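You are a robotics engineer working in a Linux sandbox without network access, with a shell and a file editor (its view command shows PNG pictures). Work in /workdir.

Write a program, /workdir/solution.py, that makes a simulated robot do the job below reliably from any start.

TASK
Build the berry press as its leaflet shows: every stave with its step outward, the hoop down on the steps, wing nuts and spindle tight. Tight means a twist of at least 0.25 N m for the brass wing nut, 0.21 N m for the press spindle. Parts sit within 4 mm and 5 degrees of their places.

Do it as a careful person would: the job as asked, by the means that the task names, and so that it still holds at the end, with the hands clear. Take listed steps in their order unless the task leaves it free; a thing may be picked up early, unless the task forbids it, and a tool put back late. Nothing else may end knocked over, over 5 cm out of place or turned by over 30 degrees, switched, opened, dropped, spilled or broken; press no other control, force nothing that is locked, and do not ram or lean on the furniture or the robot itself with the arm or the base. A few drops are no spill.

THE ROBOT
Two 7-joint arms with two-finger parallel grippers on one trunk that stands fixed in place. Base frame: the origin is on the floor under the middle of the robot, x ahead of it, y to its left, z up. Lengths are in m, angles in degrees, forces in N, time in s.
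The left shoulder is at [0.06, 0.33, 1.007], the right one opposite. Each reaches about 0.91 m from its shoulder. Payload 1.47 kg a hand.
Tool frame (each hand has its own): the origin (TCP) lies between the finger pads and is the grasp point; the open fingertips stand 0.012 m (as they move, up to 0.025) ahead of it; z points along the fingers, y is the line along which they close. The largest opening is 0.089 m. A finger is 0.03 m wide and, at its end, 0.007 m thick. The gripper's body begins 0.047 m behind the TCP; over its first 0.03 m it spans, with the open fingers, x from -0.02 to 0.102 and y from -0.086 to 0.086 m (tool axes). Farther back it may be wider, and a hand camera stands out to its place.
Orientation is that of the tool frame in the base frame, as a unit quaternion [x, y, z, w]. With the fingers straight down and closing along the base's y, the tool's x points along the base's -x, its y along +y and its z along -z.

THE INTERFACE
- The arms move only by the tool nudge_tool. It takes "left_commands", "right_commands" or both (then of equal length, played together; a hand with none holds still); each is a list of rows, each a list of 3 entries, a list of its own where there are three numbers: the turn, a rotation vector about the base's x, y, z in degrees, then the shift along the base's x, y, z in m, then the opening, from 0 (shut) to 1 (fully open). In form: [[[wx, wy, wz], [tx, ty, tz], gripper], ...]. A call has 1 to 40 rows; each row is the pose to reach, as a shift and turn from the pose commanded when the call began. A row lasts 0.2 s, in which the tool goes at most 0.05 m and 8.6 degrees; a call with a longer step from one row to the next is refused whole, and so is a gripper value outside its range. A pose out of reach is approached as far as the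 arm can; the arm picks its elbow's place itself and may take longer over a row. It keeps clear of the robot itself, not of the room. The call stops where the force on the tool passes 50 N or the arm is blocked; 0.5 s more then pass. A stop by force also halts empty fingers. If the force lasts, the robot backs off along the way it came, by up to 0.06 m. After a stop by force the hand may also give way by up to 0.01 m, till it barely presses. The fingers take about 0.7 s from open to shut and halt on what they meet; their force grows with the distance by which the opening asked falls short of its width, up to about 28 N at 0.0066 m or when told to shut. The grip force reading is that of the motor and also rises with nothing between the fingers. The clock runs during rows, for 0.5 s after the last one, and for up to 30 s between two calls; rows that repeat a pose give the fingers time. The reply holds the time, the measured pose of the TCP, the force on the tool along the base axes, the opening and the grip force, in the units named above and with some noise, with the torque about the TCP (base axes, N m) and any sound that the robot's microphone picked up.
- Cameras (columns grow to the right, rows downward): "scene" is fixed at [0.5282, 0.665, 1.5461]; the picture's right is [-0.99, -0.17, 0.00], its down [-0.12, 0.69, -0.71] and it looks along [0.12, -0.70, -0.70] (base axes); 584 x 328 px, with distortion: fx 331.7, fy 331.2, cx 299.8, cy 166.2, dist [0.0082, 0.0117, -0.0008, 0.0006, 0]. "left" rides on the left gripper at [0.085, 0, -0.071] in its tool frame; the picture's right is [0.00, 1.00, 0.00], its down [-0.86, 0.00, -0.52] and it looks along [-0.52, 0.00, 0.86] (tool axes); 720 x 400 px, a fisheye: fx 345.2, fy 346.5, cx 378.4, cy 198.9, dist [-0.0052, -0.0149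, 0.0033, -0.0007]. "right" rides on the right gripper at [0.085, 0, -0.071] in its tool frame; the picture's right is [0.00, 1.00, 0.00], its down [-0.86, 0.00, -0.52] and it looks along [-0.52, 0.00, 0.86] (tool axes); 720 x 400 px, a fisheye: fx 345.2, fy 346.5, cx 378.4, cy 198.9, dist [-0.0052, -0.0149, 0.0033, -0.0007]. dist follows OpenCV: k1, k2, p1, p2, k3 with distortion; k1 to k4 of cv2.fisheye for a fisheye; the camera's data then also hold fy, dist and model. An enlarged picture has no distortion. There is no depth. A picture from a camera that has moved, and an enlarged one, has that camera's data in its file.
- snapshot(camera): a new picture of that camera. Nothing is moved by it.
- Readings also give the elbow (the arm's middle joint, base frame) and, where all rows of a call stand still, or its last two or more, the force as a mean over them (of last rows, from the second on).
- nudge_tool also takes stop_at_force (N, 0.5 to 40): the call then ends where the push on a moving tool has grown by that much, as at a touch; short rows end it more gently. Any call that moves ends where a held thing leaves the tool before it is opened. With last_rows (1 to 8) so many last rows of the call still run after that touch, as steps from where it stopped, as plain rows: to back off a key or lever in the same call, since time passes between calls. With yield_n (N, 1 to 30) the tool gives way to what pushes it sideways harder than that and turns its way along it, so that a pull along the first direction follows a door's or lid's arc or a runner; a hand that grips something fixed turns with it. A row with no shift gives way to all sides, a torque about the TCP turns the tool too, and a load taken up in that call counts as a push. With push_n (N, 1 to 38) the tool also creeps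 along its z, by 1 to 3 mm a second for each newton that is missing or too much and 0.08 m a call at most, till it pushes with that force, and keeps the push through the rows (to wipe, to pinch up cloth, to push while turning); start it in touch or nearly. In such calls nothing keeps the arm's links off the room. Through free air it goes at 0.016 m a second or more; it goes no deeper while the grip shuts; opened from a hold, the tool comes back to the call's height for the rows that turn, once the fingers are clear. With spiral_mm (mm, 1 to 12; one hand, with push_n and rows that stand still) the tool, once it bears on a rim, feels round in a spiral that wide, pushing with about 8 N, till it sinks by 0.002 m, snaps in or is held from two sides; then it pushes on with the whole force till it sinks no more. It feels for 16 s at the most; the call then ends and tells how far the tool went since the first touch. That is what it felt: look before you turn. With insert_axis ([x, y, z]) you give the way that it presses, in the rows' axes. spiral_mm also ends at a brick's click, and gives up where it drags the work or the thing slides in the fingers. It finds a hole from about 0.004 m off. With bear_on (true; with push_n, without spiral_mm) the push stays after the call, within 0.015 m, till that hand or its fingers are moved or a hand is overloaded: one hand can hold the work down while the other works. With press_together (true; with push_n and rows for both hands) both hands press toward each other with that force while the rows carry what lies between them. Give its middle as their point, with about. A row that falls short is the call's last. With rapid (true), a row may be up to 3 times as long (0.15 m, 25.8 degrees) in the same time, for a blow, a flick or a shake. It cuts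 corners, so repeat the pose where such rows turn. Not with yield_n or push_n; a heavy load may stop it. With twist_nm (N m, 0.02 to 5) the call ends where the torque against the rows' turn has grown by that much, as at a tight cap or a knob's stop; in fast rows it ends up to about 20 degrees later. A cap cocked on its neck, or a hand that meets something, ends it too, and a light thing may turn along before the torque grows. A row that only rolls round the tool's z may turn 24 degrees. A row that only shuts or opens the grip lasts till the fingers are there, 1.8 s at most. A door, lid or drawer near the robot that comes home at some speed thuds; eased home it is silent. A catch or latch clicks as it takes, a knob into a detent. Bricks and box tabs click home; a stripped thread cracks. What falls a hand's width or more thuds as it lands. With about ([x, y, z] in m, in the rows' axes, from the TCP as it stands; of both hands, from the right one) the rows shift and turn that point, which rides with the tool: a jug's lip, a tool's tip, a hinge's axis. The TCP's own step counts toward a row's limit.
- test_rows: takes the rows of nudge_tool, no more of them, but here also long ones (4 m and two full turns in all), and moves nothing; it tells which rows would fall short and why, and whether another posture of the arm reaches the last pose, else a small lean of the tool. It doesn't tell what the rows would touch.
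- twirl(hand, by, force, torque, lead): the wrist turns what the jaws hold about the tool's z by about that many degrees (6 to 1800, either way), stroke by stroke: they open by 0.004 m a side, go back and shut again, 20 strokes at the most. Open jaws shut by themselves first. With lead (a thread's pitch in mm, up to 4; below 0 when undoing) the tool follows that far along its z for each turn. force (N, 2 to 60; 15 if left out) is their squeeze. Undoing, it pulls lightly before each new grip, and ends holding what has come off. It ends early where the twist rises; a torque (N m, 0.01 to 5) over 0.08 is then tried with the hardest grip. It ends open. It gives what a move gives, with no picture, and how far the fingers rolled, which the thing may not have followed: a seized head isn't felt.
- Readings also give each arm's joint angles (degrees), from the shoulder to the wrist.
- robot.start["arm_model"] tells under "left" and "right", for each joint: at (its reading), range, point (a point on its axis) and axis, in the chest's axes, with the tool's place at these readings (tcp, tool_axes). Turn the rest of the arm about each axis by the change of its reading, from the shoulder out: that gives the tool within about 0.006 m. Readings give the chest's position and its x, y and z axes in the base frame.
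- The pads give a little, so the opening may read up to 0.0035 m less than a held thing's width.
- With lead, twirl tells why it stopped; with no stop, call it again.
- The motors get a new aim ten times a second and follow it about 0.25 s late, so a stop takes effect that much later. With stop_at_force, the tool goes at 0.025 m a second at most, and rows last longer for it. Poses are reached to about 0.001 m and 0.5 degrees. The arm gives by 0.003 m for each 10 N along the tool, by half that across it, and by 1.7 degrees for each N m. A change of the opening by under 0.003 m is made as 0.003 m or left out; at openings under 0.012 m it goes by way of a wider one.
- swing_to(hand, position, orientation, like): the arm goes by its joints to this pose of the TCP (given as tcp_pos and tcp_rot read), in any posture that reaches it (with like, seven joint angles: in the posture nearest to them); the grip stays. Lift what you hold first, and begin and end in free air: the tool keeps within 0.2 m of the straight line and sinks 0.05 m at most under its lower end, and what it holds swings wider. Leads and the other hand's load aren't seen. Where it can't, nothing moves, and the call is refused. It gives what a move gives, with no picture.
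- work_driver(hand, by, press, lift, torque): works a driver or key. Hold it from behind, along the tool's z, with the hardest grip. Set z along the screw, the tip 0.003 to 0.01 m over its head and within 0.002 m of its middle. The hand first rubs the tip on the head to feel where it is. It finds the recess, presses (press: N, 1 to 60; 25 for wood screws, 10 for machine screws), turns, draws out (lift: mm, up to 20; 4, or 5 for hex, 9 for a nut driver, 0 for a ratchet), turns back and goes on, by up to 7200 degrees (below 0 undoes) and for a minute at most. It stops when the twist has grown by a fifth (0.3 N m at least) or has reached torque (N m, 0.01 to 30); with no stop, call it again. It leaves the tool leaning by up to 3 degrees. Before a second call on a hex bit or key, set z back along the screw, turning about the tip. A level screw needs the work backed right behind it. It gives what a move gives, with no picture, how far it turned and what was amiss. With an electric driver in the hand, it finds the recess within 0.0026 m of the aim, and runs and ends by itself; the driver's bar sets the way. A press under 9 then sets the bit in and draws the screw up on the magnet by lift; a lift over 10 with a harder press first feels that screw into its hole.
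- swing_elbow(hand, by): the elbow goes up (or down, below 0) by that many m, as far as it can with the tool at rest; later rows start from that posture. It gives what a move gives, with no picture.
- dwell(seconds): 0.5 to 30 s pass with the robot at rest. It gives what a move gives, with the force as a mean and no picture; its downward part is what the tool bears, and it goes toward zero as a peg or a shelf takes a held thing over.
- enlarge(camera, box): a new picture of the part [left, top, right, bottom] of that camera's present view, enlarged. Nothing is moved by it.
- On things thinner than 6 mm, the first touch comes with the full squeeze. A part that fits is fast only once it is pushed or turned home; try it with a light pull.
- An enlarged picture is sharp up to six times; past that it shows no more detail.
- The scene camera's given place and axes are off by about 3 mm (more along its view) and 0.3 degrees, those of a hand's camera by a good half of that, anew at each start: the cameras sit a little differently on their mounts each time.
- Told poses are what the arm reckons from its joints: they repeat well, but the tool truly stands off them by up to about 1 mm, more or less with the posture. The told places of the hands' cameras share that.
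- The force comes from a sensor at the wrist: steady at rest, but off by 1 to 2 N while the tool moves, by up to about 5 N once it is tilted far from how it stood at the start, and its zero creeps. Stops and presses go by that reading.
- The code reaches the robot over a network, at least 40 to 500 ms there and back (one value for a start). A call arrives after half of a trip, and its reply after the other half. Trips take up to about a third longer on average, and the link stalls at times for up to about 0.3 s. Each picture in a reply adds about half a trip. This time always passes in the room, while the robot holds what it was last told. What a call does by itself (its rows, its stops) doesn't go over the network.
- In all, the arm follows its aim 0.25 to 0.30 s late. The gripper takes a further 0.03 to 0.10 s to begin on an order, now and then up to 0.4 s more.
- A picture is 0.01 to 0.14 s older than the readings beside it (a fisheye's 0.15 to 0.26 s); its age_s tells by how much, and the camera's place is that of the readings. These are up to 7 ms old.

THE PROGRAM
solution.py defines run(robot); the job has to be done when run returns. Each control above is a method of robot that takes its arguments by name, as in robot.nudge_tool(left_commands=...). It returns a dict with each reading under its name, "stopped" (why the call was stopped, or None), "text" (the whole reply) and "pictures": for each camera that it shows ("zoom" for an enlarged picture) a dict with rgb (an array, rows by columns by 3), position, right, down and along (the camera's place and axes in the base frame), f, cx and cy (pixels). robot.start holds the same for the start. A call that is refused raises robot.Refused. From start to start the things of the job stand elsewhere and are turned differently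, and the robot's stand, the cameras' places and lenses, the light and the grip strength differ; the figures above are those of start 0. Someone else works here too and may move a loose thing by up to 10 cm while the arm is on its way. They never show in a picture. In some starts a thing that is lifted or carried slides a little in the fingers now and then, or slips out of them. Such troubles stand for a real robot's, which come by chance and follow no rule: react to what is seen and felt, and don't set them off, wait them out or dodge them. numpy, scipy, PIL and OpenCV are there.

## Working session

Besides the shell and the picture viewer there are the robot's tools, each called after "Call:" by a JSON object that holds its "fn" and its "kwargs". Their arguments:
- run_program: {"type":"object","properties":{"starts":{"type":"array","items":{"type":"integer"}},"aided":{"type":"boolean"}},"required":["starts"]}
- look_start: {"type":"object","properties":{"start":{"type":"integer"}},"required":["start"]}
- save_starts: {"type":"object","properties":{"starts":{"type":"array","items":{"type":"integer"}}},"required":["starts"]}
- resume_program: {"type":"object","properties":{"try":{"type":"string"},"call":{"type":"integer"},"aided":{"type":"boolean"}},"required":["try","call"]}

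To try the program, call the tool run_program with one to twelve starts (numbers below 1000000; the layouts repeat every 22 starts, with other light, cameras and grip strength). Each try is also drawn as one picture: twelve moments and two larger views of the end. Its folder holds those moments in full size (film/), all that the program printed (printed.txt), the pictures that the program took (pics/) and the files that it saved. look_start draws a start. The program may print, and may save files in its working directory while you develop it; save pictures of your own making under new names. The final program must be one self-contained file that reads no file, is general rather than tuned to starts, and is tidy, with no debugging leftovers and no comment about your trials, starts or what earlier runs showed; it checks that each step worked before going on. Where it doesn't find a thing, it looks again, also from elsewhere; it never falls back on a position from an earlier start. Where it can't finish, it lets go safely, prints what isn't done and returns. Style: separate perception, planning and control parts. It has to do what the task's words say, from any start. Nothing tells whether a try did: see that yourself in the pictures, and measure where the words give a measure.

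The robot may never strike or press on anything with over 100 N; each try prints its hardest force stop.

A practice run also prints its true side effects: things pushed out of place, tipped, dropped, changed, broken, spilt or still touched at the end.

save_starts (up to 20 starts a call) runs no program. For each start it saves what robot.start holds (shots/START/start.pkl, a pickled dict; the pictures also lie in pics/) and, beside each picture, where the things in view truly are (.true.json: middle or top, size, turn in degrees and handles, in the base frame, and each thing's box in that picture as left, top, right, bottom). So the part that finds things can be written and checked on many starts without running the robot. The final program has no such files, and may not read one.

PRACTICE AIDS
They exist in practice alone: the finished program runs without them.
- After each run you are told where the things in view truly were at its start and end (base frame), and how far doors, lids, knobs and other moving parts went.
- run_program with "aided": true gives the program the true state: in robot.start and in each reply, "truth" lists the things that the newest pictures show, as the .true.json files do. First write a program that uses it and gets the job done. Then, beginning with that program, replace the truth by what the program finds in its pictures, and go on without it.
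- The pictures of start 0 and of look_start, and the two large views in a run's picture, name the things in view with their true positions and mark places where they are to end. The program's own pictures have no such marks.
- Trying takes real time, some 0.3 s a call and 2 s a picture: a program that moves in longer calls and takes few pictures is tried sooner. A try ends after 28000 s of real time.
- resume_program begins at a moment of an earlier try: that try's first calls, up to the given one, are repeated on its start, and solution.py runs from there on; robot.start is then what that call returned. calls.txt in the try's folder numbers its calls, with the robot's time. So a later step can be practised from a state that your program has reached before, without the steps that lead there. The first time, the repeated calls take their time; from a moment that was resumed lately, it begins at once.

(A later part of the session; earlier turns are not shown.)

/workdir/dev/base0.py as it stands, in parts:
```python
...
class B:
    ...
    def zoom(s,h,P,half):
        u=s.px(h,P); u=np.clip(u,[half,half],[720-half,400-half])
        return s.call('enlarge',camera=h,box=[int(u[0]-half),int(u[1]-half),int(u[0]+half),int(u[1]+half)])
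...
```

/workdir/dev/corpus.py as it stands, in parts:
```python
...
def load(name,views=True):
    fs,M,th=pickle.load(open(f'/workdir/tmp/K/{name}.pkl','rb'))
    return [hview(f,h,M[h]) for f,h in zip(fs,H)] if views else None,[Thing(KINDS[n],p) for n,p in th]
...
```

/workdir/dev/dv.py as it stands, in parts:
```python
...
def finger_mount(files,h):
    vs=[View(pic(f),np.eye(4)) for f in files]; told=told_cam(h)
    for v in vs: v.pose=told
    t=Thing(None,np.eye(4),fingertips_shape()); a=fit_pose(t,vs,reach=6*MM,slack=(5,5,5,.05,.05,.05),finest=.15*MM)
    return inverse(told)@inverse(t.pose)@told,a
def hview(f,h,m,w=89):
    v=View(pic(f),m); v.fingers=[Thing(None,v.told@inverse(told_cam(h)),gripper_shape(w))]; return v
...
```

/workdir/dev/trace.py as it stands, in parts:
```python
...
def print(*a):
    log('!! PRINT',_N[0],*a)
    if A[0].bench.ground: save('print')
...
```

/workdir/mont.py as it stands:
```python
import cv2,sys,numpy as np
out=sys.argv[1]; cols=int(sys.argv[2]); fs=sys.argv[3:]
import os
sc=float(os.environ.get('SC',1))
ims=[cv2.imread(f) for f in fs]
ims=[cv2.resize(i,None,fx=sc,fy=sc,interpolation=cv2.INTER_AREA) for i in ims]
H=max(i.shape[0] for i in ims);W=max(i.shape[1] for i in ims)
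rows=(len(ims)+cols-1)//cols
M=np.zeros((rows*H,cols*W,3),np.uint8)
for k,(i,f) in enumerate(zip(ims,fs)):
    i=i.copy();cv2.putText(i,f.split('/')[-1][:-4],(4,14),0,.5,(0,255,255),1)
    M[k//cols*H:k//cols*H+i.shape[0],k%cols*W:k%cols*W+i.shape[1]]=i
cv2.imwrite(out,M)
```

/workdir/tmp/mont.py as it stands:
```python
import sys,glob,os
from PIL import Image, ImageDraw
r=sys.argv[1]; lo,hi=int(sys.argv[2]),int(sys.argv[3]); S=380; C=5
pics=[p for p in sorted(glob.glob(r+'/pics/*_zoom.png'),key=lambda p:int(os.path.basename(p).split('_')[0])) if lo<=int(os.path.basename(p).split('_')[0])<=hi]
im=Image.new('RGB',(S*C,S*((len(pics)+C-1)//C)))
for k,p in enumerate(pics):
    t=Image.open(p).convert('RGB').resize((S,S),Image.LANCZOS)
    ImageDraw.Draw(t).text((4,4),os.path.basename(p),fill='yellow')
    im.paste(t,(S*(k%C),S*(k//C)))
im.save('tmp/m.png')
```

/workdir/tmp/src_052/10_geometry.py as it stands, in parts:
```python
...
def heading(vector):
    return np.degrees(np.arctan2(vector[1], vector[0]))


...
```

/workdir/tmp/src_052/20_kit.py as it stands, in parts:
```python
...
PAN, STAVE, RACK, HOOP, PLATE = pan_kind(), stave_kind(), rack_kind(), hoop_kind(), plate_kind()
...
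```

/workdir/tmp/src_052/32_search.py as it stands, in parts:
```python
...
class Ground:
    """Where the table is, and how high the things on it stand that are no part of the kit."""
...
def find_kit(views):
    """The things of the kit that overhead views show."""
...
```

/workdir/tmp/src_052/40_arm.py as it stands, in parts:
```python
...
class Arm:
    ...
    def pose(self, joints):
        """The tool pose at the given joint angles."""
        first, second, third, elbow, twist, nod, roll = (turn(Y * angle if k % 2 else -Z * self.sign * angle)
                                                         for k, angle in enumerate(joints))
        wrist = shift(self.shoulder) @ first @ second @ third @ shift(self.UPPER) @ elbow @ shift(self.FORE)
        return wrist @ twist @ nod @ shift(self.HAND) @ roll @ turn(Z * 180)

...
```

View /workdir/tmp/m.png

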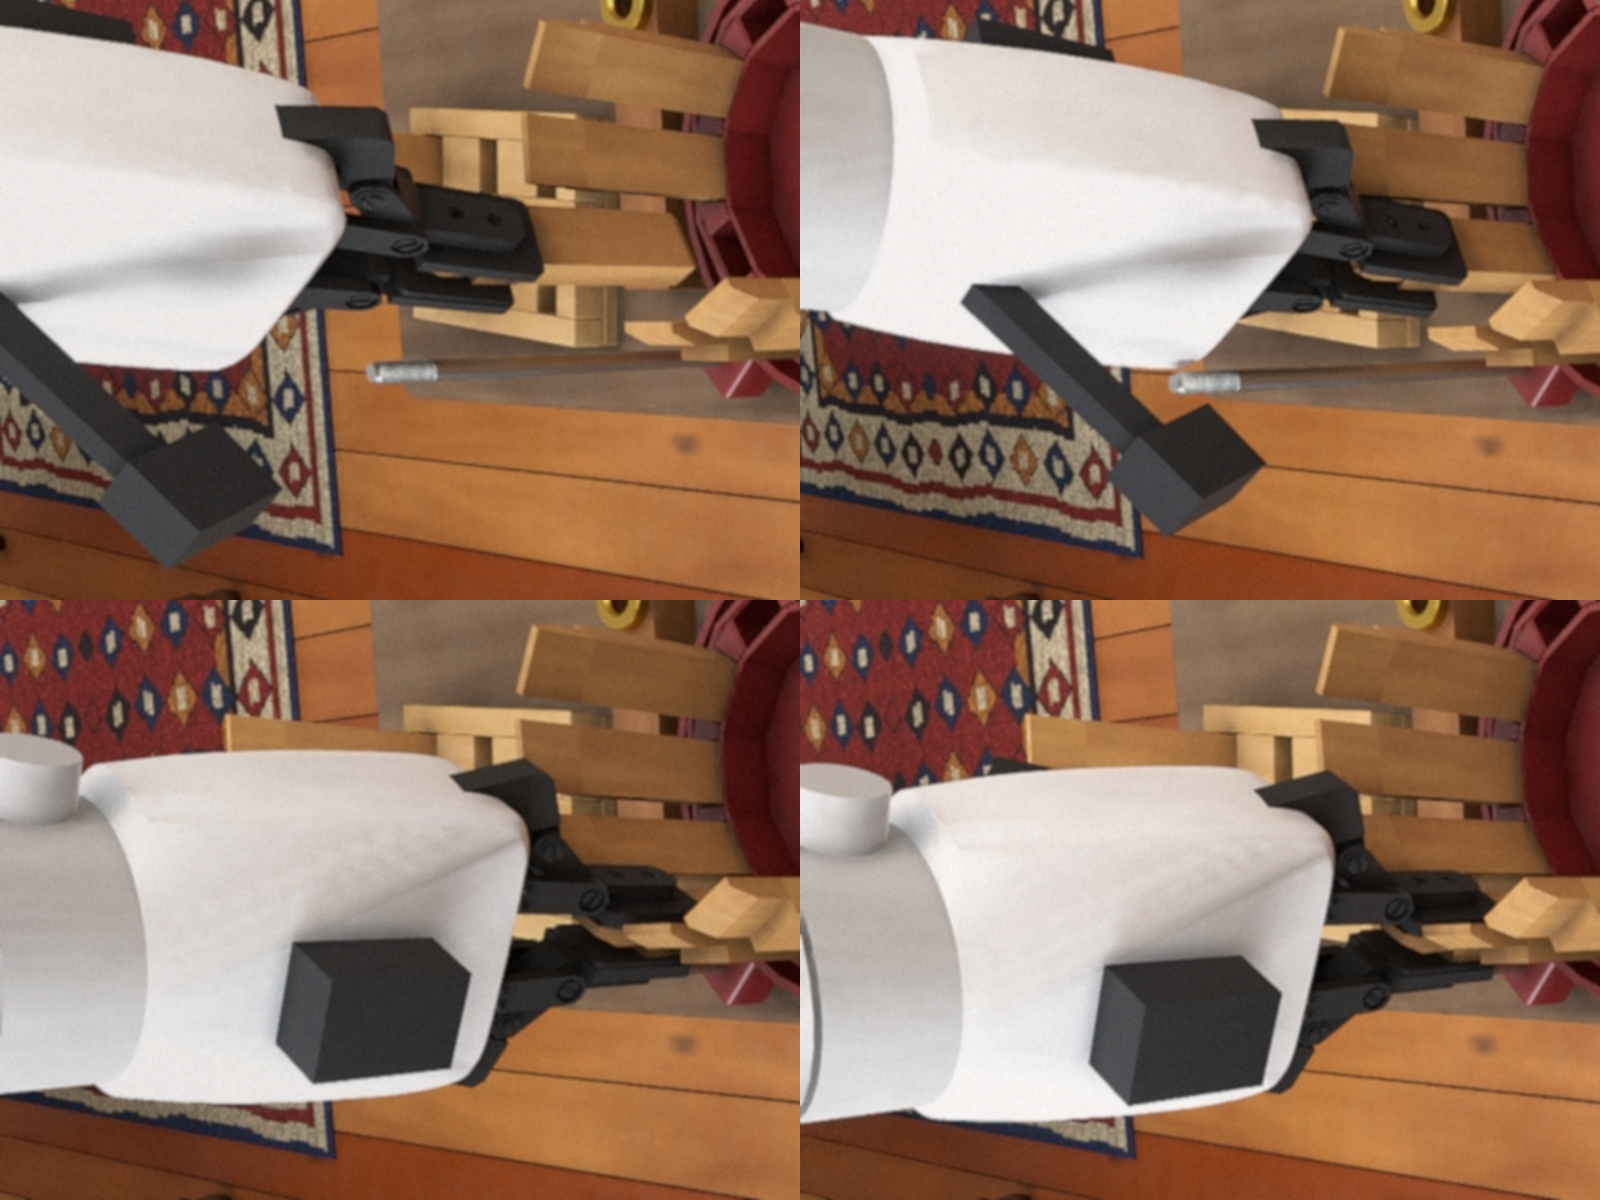

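```bash
cd /workdir && cat src/50_control.py; cat dev/trace.py; cat dev/tail.py; cat dev/dv.py | head -50
```

```text
# ======================================================================================================================
# Control
# ======================================================================================================================

FULL_OPENING = 88.8 * MM
CAMERA = frame([0.085, 0, -0.071], [-0.856, 0, -0.517], [-0.517, 0, 0.856])


class Setback(Exception):
    """A step did not work out. `places` are where a load that was lost on its way may have fallen."""

    def __init__(self, reason, places=()):
        super().__init__(reason)
        self.places = places


class Hand:
    """One arm with its gripper and camera. `load` is the thing it holds, `hold` that thing's pose in the tool frame."""

    WIND_LIMIT = 175

    def __init__(self, robot, side, readings):
        self.robot, self.side, self.readings = robot, side, readings
        self.arm = Arm(side, readings["chest position"])
        self.lens = robot.start["pictures"][side]
        self.mount = np.eye(4)
        self.width = FULL_OPENING
        self.load = self.hold = self.grasp = None
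        self.aim = self.pose

    def reading(self, name):
        return np.array(self.readings[f"{self.side}_{name}"])

    @property
    def pose(self):
        return shift(self.reading("tcp_pos")) @ turn(Rotation.from_quat(self.reading("tcp_rot")).as_rotvec(degrees=True))

    @property
    def opening(self):
        return float(self.reading("opening"))

    @property
    def wind(self):
        """How far the last joint stands turned in the sense of tightening."""
        return -self.arm.sign * self.reading("joint angles")[6]

    @property
    def tangled(self):
        """Whether the shoulder, the elbow or the wrist has flipped over."""
        first, _, third, elbow, twist, _, _ = self.reading("joint angles")
        return max(abs(first), abs(third), abs(twist)) > 130 or elbow < Arm.STRAIGHT + 3

    @property
    def gripper(self):
        return Thing(None, self.pose, gripper_shape(int(np.clip(round(self.opening / MM), 1, 89))))

    @property
    def points(self):
        """Points on the gripper and its load, in the tool frame."""
        own = hand_points(*sorted(round(width, 3) for width in (self.opening, self.opening if self.load else self.width)))
        return np.vstack([own, load_points(self.load.shape, self.hold)]) if self.load else own

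    def call(self, control, **arguments):
        try:
            reply = getattr(self.robot, control)(**arguments)
        except self.robot.Refused as refusal:
            raise Setback(f"the robot refused a move: {refusal}") from refusal
        self.readings.update(reply)
        if self.load:
            self.load.pose = self.pose @ self.hold
        return reply

    def play(self, poses, **options):
        """Goes through the poses, a row for each; returns why the call was stopped, if it was."""
        start, grip = self.pose, float(np.clip(self.width / FULL_OPENING, 0, 1))
        rows = [[rotation_between(self.aim, pose).tolist(), (pose - self.aim)[:3, 3].tolist(), grip] for pose in poses]
        stopped = self.call("nudge_tool", **{f"{self.side}_commands": rows}, **options)["stopped"]
        miss = (self.pose - poses[-1])[:3, 3]
        if stopped or options.keys() & {"yield_n", "push_n"} or norm(miss) > 2 * MM or norm(rotation_between(self.pose, poses[-1])) > 1.5:
            self.aim = self.pose
        else:
            self.aim = shift(miss * 0.4 * (not options and apart(self.aim, poses[-1]) > 0.02)) @ poses[-1]
        if self.load and self.opening < 1.5 * MM:
            name, self.load = self.load.kind.name, None
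            raise Setback(f"the {name} slipped out of the fingers", [start[:3, 3], self.pose[:3, 3]])
        return stopped

    def move(self, *targets, step=0.045, **options):
        """Goes straight from target to target and comes to rest; returns why it stopped short, if it did."""
        if not self.arm.reaches(targets[-1]):
            raise Setback("the arm does not reach that far")
        poses = [pose for pair in zip([self.aim, *targets], targets) for pose in interpolate(*pair, step)]
        count = next((k for k, pose in enumerate(poses[:38]) if norm(rotation_between(self.aim, pose)) > 170), 38)
        if count >= len(poses):
            return self.play(poses + poses[-1:], **options)
        stopped = self.play(poses[:count] + poses[count - 1:count], **options)
        if stopped or apart(self.pose, poses[count - 1]) > 0.02:
            return stopped or "it fell short"
        return self.move(*poses[count:], step=step, **options)

    def move_over(self, target):
        """Goes straight over a pose at its present height; where it does not reach that high, it feels its way lower."""
        level = lifted(target, max(0, (self.aim - target)[2, 3]))
        if self.arm.reaches(level):
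            self.move(level)
        else:
            self.move(next(filter(self.arm.reaches, interpolate(level, target, 0.01)), target), step=0.004, stop_at_force=5)

    def feel(self, target, force, beyond=0.0):
        """Comes slowly down on a pose, and `beyond` it, till it touches; returns how high above the pose the tool stands."""
        self.move_over(target)
        self.move(lifted(target, -beyond), step=0.004, stop_at_force=force)
        return (self.pose - target)[2, 3]

    def grip(self, width):
        """Sets the opening; returns what it then reads."""
        self.width = width
        self.play([self.aim] * 2)
        return self.opening

    def release(self, opening, retreat):
        """Lets go and backs off; where a finger catches, it goes back and tries with less of an opening."""
        start, held, self.load = self.aim, min(opening, self.opening), None
        for width in (opening, (opening + held) / 2):
            if self.grip(width) > width + 1.5 * MM and width < opening:
                break
            if not self.move(self.arm.leaned_into_reach(start @ retreat, 0.06), step=0.005, stop_at_force=10):
                return
            self.move(start, step=0.005)
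        self.grip(opening)
        raise Setback("the fingers did not come clear")

    def work_in(self, height, beyond):
        """Feels round for the hole under the load and follows it down; returns whether the tool got down to a height."""
        for _ in range(2):
            start = self.pose
            sank = self.play([self.aim] * 3, push_n=8, spiral_mm=4, insert_axis=[0, 0, -1]) or apart(start, self.pose) > 0.04
            above = self.pose[2, 3] - height
            if above < 3.5 * MM or sank and self.feel(lifted(self.pose, -above), 5, beyond) < 3.5 * MM:
                return True
            if not sank:
                break
        return False

    def drag(self, poses):
        """Takes a heavy load along the table in stages, after each of which the hand stops lifting or pressing it."""
        borne, sag = self.reading("ft_force")[2], 0.0
        for stage in filter(len, np.split(np.array(poses), [1, 2, 3, 5, 9, 15, 23])):
            sag += 0.6 * MM * (self.reading("ft_force")[2] - borne)
            if self.move(*(lifted(pose, sag) for pose in stage), step=0.005):
                break
            sag = 0.0
        self.play([self.aim] * 6, yield_n=2)

    def roll(self, angle, step=23, rise=0.0, **options):
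        parts = np.linspace(0, angle, int(abs(angle) / step) + 2)[0 if rise else 1:]
        return self.play([lifted(self.aim, rise) @ turn(Z * part) for part in parts], **options)

    def screw(self, thread, lowest):
        """Runs down the screw that stands between the open fingers, a turn at a time; returns whether it came tight.

        The fingers follow it down to the height `lowest`, and end open.
        """
        opening, place = self.width, self.aim[:3, 3].copy()
        for _ in range(round((place[2] - lowest) / thread.pitch) + 6):
            self.roll(-180 * max(0, (self.wind + self.WIND_LIMIT + 22) // 180), rise=4 * MM)
            self.aim = self.pose
            self.move(frame(place, self.pose[:3, 1], -Z))
            if self.grip(0) < 15 * MM:
                self.grip(opening)
                break
            start = self.wind
            stopped = self.roll(1.03 * (self.WIND_LIMIT - start), 23 if place[2] - lowest > 2 * thread.pitch else 12,
                                push_n=4, twist_nm=0.15)
            place[2] = max(lowest, place[2] - thread.pitch * (self.wind - start) / 360)
            tight = stopped and self.wrench(1.6 * thread.twist)
            self.grip(opening)
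            if tight:
                return True
        return False

    def wrench(self, twist):
        """Turns on by small steps; returns whether the twist was reached."""
        for _ in range(20):
            if self.wind >= self.WIND_LIMIT:
                break
            self.roll(3)
            if self.reading("moment")[2] >= twist:
                return True
        return False

    def swing(self, joints):
        pose = self.arm.pose(joints)
        self.call("swing_to", hand=self.side, position=pose[:3, 3].tolist(), like=[float(angle) for angle in joints],
                  orientation=Rotation.from_matrix(pose[:3, :3]).as_quat().tolist())
        self.aim = self.pose

    def untangle(self):
        """Takes the arm by its joints, with the fingers swung up and ahead on the way, to its usual posture."""
        for joints in np.linspace(self.reading("joint angles"), [0, 0, 0, 100, 0, 10, 0], 6)[1:]:
            self.swing(joints)
        self.swing([0, 5, 0, 85, 0, 75, 0])

    def look(self, points=None):
        """An enlarged picture of the given points, or of as much as the camera shows."""
        height, width = self.lens["rgb"].shape[:2]
        middle, half = np.array([self.lens["cx"], self.lens["cy"]]), height // 2
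        if points is not None:
            local = apply(inverse(self.pose @ CAMERA), points)
            pixels = middle + unit(local[:, :2]) * self.lens["f"] * np.arccos(unit(local)[:, 2:])
            middle, half = (pixels.min(0) + pixels.max(0)) / 2, int(np.clip(np.ptp(pixels, axis=0).max() / 2 + 30, 100, half))
        column, row = np.clip(middle, half, [width - half, height - half]).astype(int).tolist()
        reply = self.call("enlarge", camera=self.side, box=[column - half, row - half, column + half, row + half])
        return View(reply["pictures"]["zoom"], self.mount, [self.gripper])


import pickle,time,traceback,os,builtins
def _f(a,n=1): return ' '.join('%.*f'%(n,x) for x in np.ravel(a))
def _p(p): return '(%s y%.1f t%.1f)'%(_f(p[:3,3]*1000),heading(p[:3,0]),min(angle_between(p[:3,2],Z),angle_between(p[:3,2],-Z)))
_N=[0,0,0]; _T0=time.time(); _LOG=open('log.txt','w'); A=[None]
def log(*a): builtins.print(*a,file=_LOG,flush=True)
def print(*a):
    log('!! PRINT',_N[0],*a)
    if A[0].bench.ground: save('print')
_call=Hand.call
def call(self,control,**a):
    old=self.readings.get('truth'); r=_call(self,control,**a); _N[0]+=1
    if control=='enlarge' and _N[2]: self.readings['truth']=(old or [])+(r.get('truth') or [])
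    _N[2]=control=='enlarge'
    o={k:v for k,v in a.items() if 'commands' not in k and k not in('hand','camera','position','orientation','like','insert_axis')}
    n=len(a.get(self.side+'_commands',[])); E=''
    if n and not r['stopped'] and set(o)<={'stop_at_force'}:
        w,t,_=a[self.side+'_commands'][-1]; e=(self.pose-displaced(self.aim,w,t))[:3,3]*1000
        if norm(e)>2: E='e '+_f(e)
        if norm(e)>3.5 and norm(self.reading('ft_force'))<6: E+=' SHORT J '+_f(self.reading('joint angles'),0)
    if control=='enlarge': log('#%d look'%_N[0],self.side[0],a['box'])
    else: log('#%d t%.0f'%(_N[0],r['t']),control[:5],self.side[0],n,o or '',_p(self.pose),'F',_f(self.reading('ft_force')),'M',_f(self.reading('moment'),2),'w%.1f'%(self.reading('opening')*1000),'j7 %.0f'%self.reading('joint angles')[6],E+(' TANGLED '+_f(self.reading('joint angles'),0))*bool(self.tangled),(r['stopped'] or '').split('): ')[-1][:45])
    txt=' | '.join(l for l in r['text'].split('\n') if l.strip() and not l.startswith(('left_','right_','chest','t:','stopped in','truth','stops so far')) and 'joints allow' not in l and 'mean' not in l)
    if txt and control!='enlarge': log('   TEXT',txt[:400])
    return r
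Hand.call=call
def overlay(view,things,others):
    im=view.rgb[:,:,::-1].copy()
    for t in things:
        for u in view.project(apply(t.pose,t.shape.points[view.edges_of(t,others)])): cv2.circle(im,tuple(np.round(u*16).astype(int)),14,(0,255,0),-1,cv2.LINE_AA,4)
    return im
def truth_of(t):
    tr=[x for x in A[0].bench.hands[0].readings.get('truth') or [] if t.kind.name in x['name']]
    if not tr: return ''
    x=min(tr,key=lambda x:norm(t.middle-x['centre']))
    return 'TRUTH d '+_f((t.middle-x['centre'])*1000)+' dyaw %.1f tilt %s'%(wrapped(heading(t.pose[:3,0])-x.get('yaw',0),t.kind.period or 1e-3),x.get('tilt'))
def traced(f,name,which,view):
    def g(*a,**k):
        t=which(a); before=t.pose; r=f(*a,**k); v=view(a)
        if _N[1]: return r
        log('   ',name,t.kind.name,_p(t.pose),'moved',_f((t.middle-apply(before,t.shape.middle))*1000),'rot',_f(rotation_between(before,t.pose)),'score %.2f'%r,_f([agreement(t,[w],A[0].bench.things) for w in v],2)*(len(v)>1),truth_of(t))
        cv2.imwrite('o%03d_%s.jpg'%(_N[0],name),np.hstack([overlay(w,[t]+[A[0].bench.pan]*(k>0),A[0].bench.things) for k,w in enumerate(v)]),[1,80]); return r
    return g
refit=traced(refit,'refit',lambda a:a[0],lambda a:a[1]); fit_held=traced(fit_held,'held',lambda a:a[0],lambda a:a[3]); fit_seated=traced(fit_seated,'seated',lambda a:a[0],lambda a:a[3])
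Bench.register=traced(Bench.register,'register',lambda a:a[0].pan,lambda a:[a[1]])
_align=align
def align(v,t,o):
    b=v.pose; r=_align(v,t,o); log('    align pan moved',_f((apply(b@inverse(v.pose),t.middle)-t.middle)*1000),'rot',_f(rotation_between(v.pose,b),2),'score %.2f'%r); return r
_track=track
def track(search,movable,things,wanted):
    old={t:t.middle for t in movable}; _N[1]=1; r=_track(search,movable,things,wanted); _N[1]=0
    for t in movable:
        if t is wanted or norm(t.middle-old[t])>.004: log('    TRACK',t.kind.name,'*'*(t is wanted),_p(t.pose),'moved',_f((t.middle-old[t])*1000),'like %.2f'%t.likeness,truth_of(t))
    cv2.imwrite('o%03d_track.jpg'%_N[0],np.hstack([overlay(v,movable,things) for v in search.views[:2]]),[1,80]); return r
KINDS={k.name:k for k in (PAN,STAVE,RACK,HOOP,PLATE,TUBE,BOARD,BEAM,NUT,SPINDLE)}
def save(tag=''):
    b=A[0].bench
    pickle.dump(([(t.kind.name,t.pose,t in b.built) for t in b.things],b.ground.inland.astype(np.float16),b.ground.heights.astype(np.float32),[(h.mount,h.width,b.things.index(h.load) if h.load else None,h.hold) for h in b.hands]),open('s%03d.pkl'%_N[0],'wb'))
    if tag!='print': log('== SAVE',_N[0],tag,'real %.0f cpu %.0f'%(time.time()-_T0,time.process_time()))
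def restore(b,blob,n):
    import base64,zlib
    th,inl,h,hs=pickle.loads(zlib.decompress(base64.b85decode(blob))); b.ground=Ground.__new__(Ground); b.ground.inland,b.ground.heights=inl.astype(float),h
    b.things=[Thing(KINDS[k],p) for k,p,_ in th]; b.built={t:inverse(th[0][1])@t.pose for t,x in zip(b.things,th) if x[2]}
    for hand,(m,w,l,ho) in zip(b.hands,hs): hand.mount,hand.width,hand.load,hand.hold=m,w,None if l is None else b.things[l],ho
    _N[0]=n
    if not b.loose(BEAM): b.pan.shape=PAN.shape.joined(BEAM.shape,Z*.129)
_persist=Handler.persist
def persist(self,step,*a):
    if step.__name__=='lift_beam':
        save('survey'); log('FOUND',[(t.kind.name,_p(t.pose),round(t.likeness,2)) for t in self.bench.things if t.kind is not STAVE],'staves',_f([t.likeness for t in self.bench.loose(STAVE)],2))
    if 'STATE' in globals() and self.bench.built and not a: return
    _persist(self,step,*a); save(step.__name__+' '+(a[0].name if a else ''))
Handler.persist=persist
_init=Assembly.__init__
def init(self,robot):
    if 'STATE' in globals():
        for c in ('left','right'): r=robot.snapshot(camera=c); P={**robot.start['pictures'],**r['pictures']}; robot.start.update(r); robot.start['pictures']=P
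    _init(self,robot); A[0]=self
    if 'STATE' in globals(): self.bench.take_stock=lambda:restore(self.bench,*STATE)
    if 'FIRST' in globals(): del self.seats[:FIRST]
Assembly.__init__=init
_run=run
def run(robot):
    try: _run(robot)
    except Exception: log('!! '+traceback.format_exc())
    builtins.print(' '*3000)
def _todo(names):
    i0=Assembly.__init__
    def i1(self,robot):
        i0(self,robot); self.seats[:]=[s for n in names for s in self.seats if s.name==n]
    Assembly.__init__=i1; Assembly.hardest_first=lambda s,x:x
import sys,glob,os,json
from PIL import Image, ImageDraw
r=glob.glob(f'runs/{sys.argv[1]}*')[0]; a,b=int(sys.argv[2]),int(sys.argv[3]); S=400; C=4
pics=sorted(glob.glob(r+'/pics/*_zoom.png'),key=lambda p:int(os.path.basename(p).split('_')[0]))[a:b or None]
im=Image.new('RGB',(S*C,S*((len(pics)+C-1)//C)))
for k,p in enumerate(pics):
    t=Image.open(p).convert('RGB').resize((S,S),Image.LANCZOS)
    j=json.load(open(p[:-3]+'json'))
    ImageDraw.Draw(t).text((4,4),os.path.basename(p)+' '+str([round(x,3) for x in j.get('position',[])]),fill='yellow')
    im.paste(t,(S*(k%C),S*(k//C)))
im.save('tmp/m.png')
import json,glob,cv2,numpy as np,inspect,sys,time
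for f in sorted(glob.glob('/workdir/src/[1-4]*.py')): exec(compile(open(f).read(),f,'exec'))
def pic(f):
    f=f.replace('.png',''); j=json.load(open(f+'.json')); j={k:(np.array(v) if isinstance(v,list) else v) for k,v in j.items()}
    j['rgb']=cv2.imread(f+'.png')[:,:,::-1].copy(); return j
def mnt(c): return shift(c[:3])@turn(np.degrees(c[3:6]))
def draw(view,things,s=1,others=None,crop=False):
    im=cv2.resize(view.rgb[:,:,::-1].copy(),None,fx=s,fy=s,interpolation=cv2.INTER_CUBIC)
    for t in things:
        i=view.edges_of(t,things if others is None else others)
        for u in view.project(apply(t.pose,t.shape.points[i])):
            cv2.circle(im,tuple(np.round(((u+.5)*s-.5)*16).astype(int)),14,(0,255,0),-1,cv2.LINE_AA,4)
    return im
def sheet(ims,cols,out='/workdir/tmp/m.png'):
    H=max(i.shape[0] for i in ims);W=max(i.shape[1] for i in ims)
    M=np.zeros(((len(ims)+cols-1)//cols*H,cols*W,3),np.uint8)
    for k,i in enumerate(ims): M[k//cols*H:k//cols*H+i.shape[0],k%cols*W:k%cols*W+i.shape[1]]=i
    cv2.imwrite(out,M)
def show(p): return np.round(p[:3,3]*1000,1).tolist(),round(float(heading(p[:3,0])),1),np.round(p[:3,2],4).tolist()
def fit_dims(make,names,items,widths=(1.0,.6,.35,.25),mount=None,posefree=(1,1,1,1,1,1),extra=False,fixed={}):
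    """items: list of (pose, views, others). Fits shape dims (+poses, +camera mount)."""
    from scipy.spatial import cKDTree
    cover=Shape._cover; Shape._cover=lambda s,x:None
    par={n:inspect.signature(make).parameters[n].default for n in names}; par.update(fixed)
    poses=[i[0] for i in items]; ex=np.zeros(3)
    for w in widths:
      for it in range(2):
        sh=make(**par); alt=[make(**{**par,n:par[n]+.05}) for n in names]
        J=[];r=[];W=[]
        for k,(p0,views,others) in enumerate(items):
            th=Thing(None,poses[k],sh)
            for m in match_edges(th,views,others,2.5*w*MM):
                miss,tr=m.misses(th.pose,w*MM); P,G=m.gradient(th.pose)
                cols=[]
                for a in alt:
                    d,i=cKDTree(a.points).query(m.points); dp=a.points[i]-m.points
                    dp-=(dp*a.tangents[i]).sum(1)[:,None]*a.tangents[i]; dp[norm(dp,axis=1)>.15*MM]=0
                    cols.append(((dp@th.pose[:3,:3].T)*G).sum(1)/(.05*MM))
                Jp=np.zeros((len(P),6*len(items))); Jp[:,6*k:6*k+6]=np.hstack([G,np.cross(P-th.pose[:3,3],G)*10])*posefree
                Rc=m.view.pose[:3,:3]
                Jc=-np.hstack([G@Rc,np.cross(P-m.view.eye,G)@Rc*3])*(mount is not None)
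                Je=np.c_[m.across/m.scale*1000,((m.view.project(P)-m.view.centre)*m.across).sum(1)/m.scale*3]*extra
                J.append(np.hstack([np.array(cols).T.reshape(len(P),-1),Jp,Jc,Je]));r.append(miss);W.append(tr)
        J=np.vstack(J);r=np.concatenate(r);W=np.concatenate(W)
        d=np.linalg.solve(J.T*W@J+np.eye(J.shape[1])*.02,J.T*W@r)
        for n,x in zip(names,d): par[n]+=x/MM
        d=d[len(names):]
        for k in range(len(items)): poses[k]=displaced(poses[k],np.degrees(d[6*k+3:6*k+6]*10),d[6*k:6*k+3])
        if mount is not None:
            mount=mount@shift(d[-9:-6])@turn(np.degrees(d[-6:-3]*3)); ex+=d[-3:]*[1000,1000,3]
```

```bash
cd /workdir && P=runs/052_start561/pics; SC=0.45 python mont.py tmp/m.png 3 $P/418_zoom.png $P/422_zoom.png $P/424_zoom.png $P/500_zoom.png $P/502_zoom.png $P/510_zoom.png $P/517_zoom.png $P/539_zoom.png $P/554_zoom.png; python -c "
import json
for n in (500,502,510,517): print(json.load(open('$P/%d_zoom.json'%n)))"
```

```text
{'position': [0.4754, -0.319, 0.9215], 'right': [-0.9657, -0.2594, -0.0042], 'down': [-0.2241, 0.8262, 0.5169], 'along': [-0.1305, 0.5002, -0.8561], 'f': 982.1, 'cx': 769.4, 'cy': 481.6, 'age_s': 0.182}
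{'position': [0.5426, -0.302, 0.8915], 'right': [-0.9659, -0.2589, -0.0037], 'down': [-0.2236, 0.8264, 0.5168], 'along': [-0.1307, 0.5, -0.8561], 'f': 1166.1, 'cx': 350.0, 'cy': 382.3, 'age_s': 0.192}
{'position': [0.4601, -0.2253, 1.1595], 'right': [-0.0012, -1.0, 0.0027], 'down': [-0.973, 0.0006, -0.2306], 'along': [0.2306, -0.0028, -0.973], 'f': 467.8, 'cx': 360.9, 'cy': 357.2, 'age_s': 0.179}
{'position': [0.5441, -0.3016, 0.8905], 'right': [-0.9645, -0.2641, 0.0035], 'down': [-0.2239, 0.8242, 0.5201], 'along': [-0.1402, 0.5009, -0.8541], 'f': 1165.3, 'cx': 346.1, 'cy': 386.2, 'age_s': 0.181}
```

View /workdir/tmp/m.png

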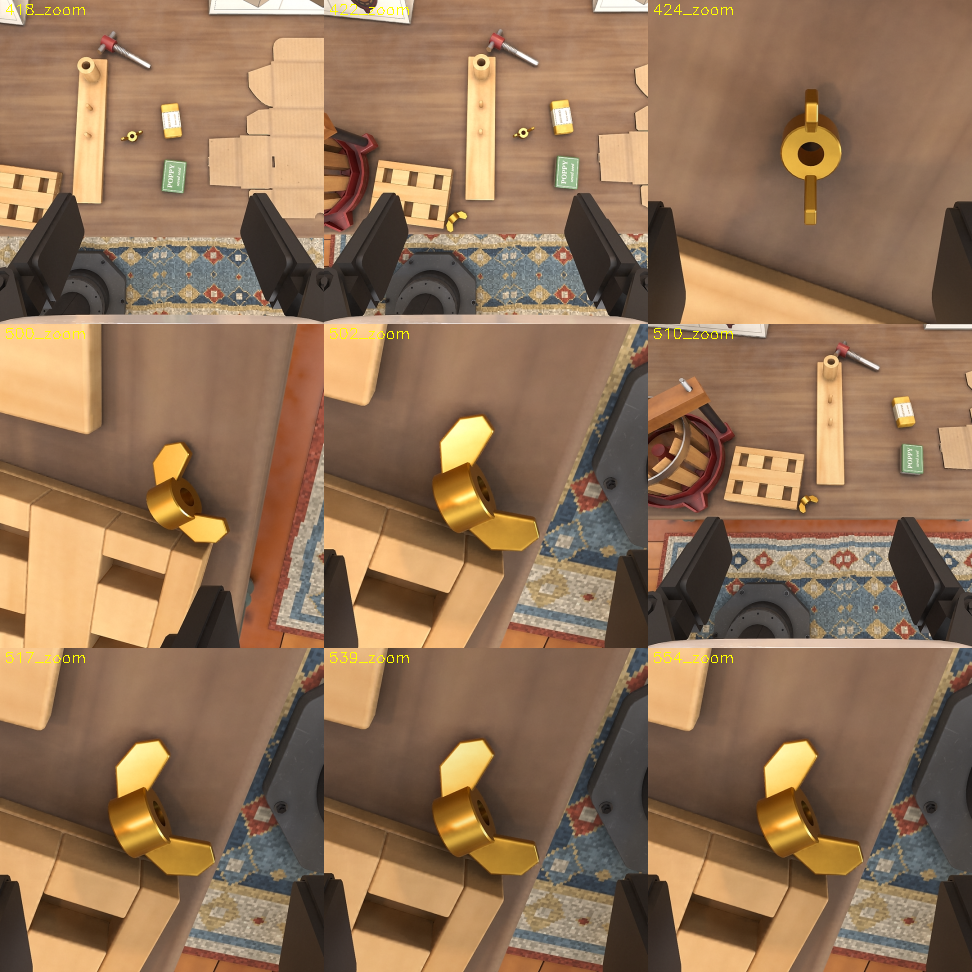

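```bash
cd /workdir && sed -n '50,200p' dev/dv.py | grep -n "def " ; cat > dev/r561.py <<'E'
exec(open('dev/dv.py').read())
import pickle
r='052_start561'
fs=sorted(glob.glob(f'runs/{r}/kept/*zoom.png')); H=['left']*4+['right']*4
M={'left':finger_mount(fs[:4],'left')[0],'right':finger_mount(fs[4:8],'right')[0]}
vs=[hview(f,h,M[h]) for f,h in zip(fs,H)]
th=find_kit(vs); g=Ground(vs,th)
for t in th:
    if t.kind is not STAVE: print(t.kind.name,(t.pose[:3,3]*1000).round(),round(heading(t.pose[:3,0])),round(t.likeness,2))
pickle.dump(([(t.kind.name,t.pose) for t in th],g.inland,g.heights,M),open('tmp/W_561.pkl','wb'))
E
time python dev/r561.py; cat dev/drops.py; cat dev/drawdrop.py
```

```text
7:def fk(a,q):
12:def told_cam(h):
14:def finger_mount(files,h):
19:def hview(f,h,m,w=89):
21:def survey_views(run):
29:def crop(v,t,n=450,others=[]):
34:def world(run):
39:def state(run,n):
43:def tp(p): return np.round(p[:3,3]*1000).tolist(),round(float(heading(p[:3,0]))),round(float(angle_between(p[:3,2],-Z)))
44:def runviews(run,a,b,mounts=None,w=89):
58:def W_(L):
62:def topmap(things,g,s=.45,label='',lo=(.44,-.62),hi=(1.0,.46),pts=()):
pan [761. 102. 740.] -91 0.85
hoop [783. 356. 739.] -11 0.81
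plate [ 729. -157.  740.] 5 0.73
beam [568.  85. 739.] 95 0.88
rack [ 570. -139.  739.] 173 0.79
rack [578. 349. 740.] 168 0.86
board [ 703. -270.  740.] -1 0.75
tube [ 743. -270.  750.] 3 0.86
tube [ 688. -270.  751.] -5 0.84
spindle [ 873. -314.  750.] 153 0.59
wing nut [ 585. -347.  739.] 101 0.9
wing nut [ 688. -354.  739.] 112 0.83
"""planner-only test of dropped parts: python dev/drops.py KIND[:rest,..] N LAYOUT..."""
import sys; ARGS=sys.argv[1:]; sys.argv=['x']
exec(open('/workdir/dev/dry.py').read())
import builtins
def snapshots(L):
    f=f'/workdir/tmp/S_{L:02d}.pkl'
    if not os.path.exists(f):
        S={}; _i=Assembly.install
        def inst(A,seat):
            b=A.bench
            S.setdefault(seat.name,([(t.kind.name,t.pose,t in b.built) for t in b.things],[s.name for s in A.seats])); return _i(A,seat)
        Assembly.install=inst; dry(L); Assembly.install=_i; pickle.dump(S,open(f,'wb'))
    return pickle.load(open(f,'rb'))
def settled(t):
    """what a part let go on the table comes to"""
    tilt_=angle_between(t.pose[:3,2],Z); rests=t.kind.rests
    if t.kind is BEAM: rests=[rests[0 if tilt_<50 else 1 if tilt_<135 else 2]]
    if t.kind is NUT: rests=rests[:1] if tilt_<40 else rests[1:]
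    if t.kind is PLATE: rests=rests[:1] if tilt_<75 else rests[1:]
    up=max((t.pose[:3,:3]@(r@w)[2,:3] for r in rests for w in t.kind.twins),key=lambda u:u[2]); pv=shift(t.middle)
    p=pv@turn(unit(np.cross(up,Z))*angle_between(up,Z))@inverse(pv)@t.pose
    t.pose=lifted(p,TABLE-apply(p,t.shape.corners)[:,2].min())
_pd=Handler.put_down
def put_down(s,hand,end,retreat):
    t=hand.load; _pd(s,hand,end,retreat); OUT.append('@%d'%round(angle_between(t.pose[:3,2],Z))); settled(t)
Handler.put_down=put_down
_pu=Handler.push
def push(s,part): m=part.middle; _pu(s,part); OUT.append('push%s'%((part.middle-m)[:2]*1000).astype(int))
Handler.push=push
def setup(L,name):
    S=snapshots(L); th,seats=S[name]
    R.start={'chest position':[0,0,1.007],'pictures':{'left':1,'right':1}}
    for s in('left','right'): R.start.update({s+'_tcp_pos':[0,0,0],s+'_tcp_rot':[0,0,0,1],s+'_opening':.0888,s+'_ft_force':[0,0,0]})
    A=Assembly(R); b=A.bench; _,inl,h=pickle.load(open(f'/workdir/tmp/W_{L:02d}.pkl','rb')); b.ground=Ground.__new__(Ground); b.ground.inland,b.ground.heights=inl,h
    b.things=[Thing(KINDS[n],p) for n,p,_ in th]; b.built={t:inverse(th[0][1])@t.pose for t,x in zip(b.things,th) if x[2]}
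    if not b.loose(BEAM): b.pan.shape=PAN.shape.joined(BEAM.shape,Z*.129)
    A.seats[:]=[s for n in seats for s in A.seats if s.name==n]
    for h in b.hands: p=b.rest_pose(h); put(h,p,h.arm.posture(p).joints)
    return A
def trial(L,kind,k,seed):
    rng=np.random.default_rng(seed*100+L); names=[s.name for s in leaflet_seats() if s.kind is kind]
    A=setup(L,names[rng.integers(len(names))]); b=A.bench; seat=A.seats[0]; part=A.candidates(seat)[0]
    for o in b.loose(kind):
        if o is not part: b.built[o]=inverse(b.pan.pose)@o.pose
    del A.seats[1:]; Rl=b.relief(part)
    for _ in range(3000):
        f=rng.random()**2; xy=part.middle*(1-f)+f*(b.pan.pose@seat.pose)[:3,3]+rng.normal(0,.04,3)
        if seed>=500: xy=np.array([rng.uniform(.8,.92),rng.uniform(-.5,.1),0])
        p=shift(xy*[1,1,0])@turn(Z*rng.uniform(0,360))@kind.rests[k]
        if b.ground.from_edge(apply(p,part.shape.corners))>0 and Rl.rise(apply(p,part.shape.skin),0)<MM: break
    part.pose=p; OUT.clear(); t0=time.process_time(); Handler.ATTEMPTS=6; ok='ok'
    try: A.handler.persist(A.install,seat)
    except (Setback,Impasse) as e: ok='FAIL'
    builtins.print(ok,'L%d %s r%d s%d (%.2f %.2f) %ds'%(L,kind.name,k,seed,*xy[:2],time.process_time()-t0),' '.join(k for k,_ in itertools.groupby(OUT)).replace('\n','')[:260],flush=True)
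if ARGS:
    name,_,ks=ARGS[0].partition(':'); kind=next(k for n,k in KINDS.items() if name in n)
    for L in ARGS[2:]:
        for k in (map(int,ks.split(',')) if ks else range(len(kind.rests))):
            for seed in range(int(ARGS[1])): trial(int(L),kind,k,seed+10*k)
import sys; CASES=[c.split(',') for c in sys.argv[1:]]; sys.argv=['x']
exec(open('/workdir/dev/drops.py').read())
ims=[]
def persist(s,step,seat):
    b=s.bench; part=b.loose(seat.kind)[0]; Rl=b.relief(part); h=np.clip((Rl.levels[0]-TABLE)/.13,0,1)**.5*255
    im=cv2.cvtColor(h.astype(np.uint8),cv2.COLOR_GRAY2BGR); im[cv2.resize(b.ground.inland.astype(np.float32),h.shape[::-1])<=0]=(90,0,0)
    im[Rl.PATCH.cells(apply(part.pose,part.shape.skin))]=(0,0,255); r,c=Rl.PATCH.cells(part.middle)
    ims.append(im[r-190:r+190,c-190:c+190][::-1,::-1])
Handler.persist=persist
for L,n,k,s in CASES: trial(int(L),next(v for m,v in KINDS.items() if n in m),int(k),int(s))
cv2.imwrite('/workdir/tmp/m.png',np.hstack(ims))
real	0m40.203s
user	0m43.676s
sys	0m1.789s
```

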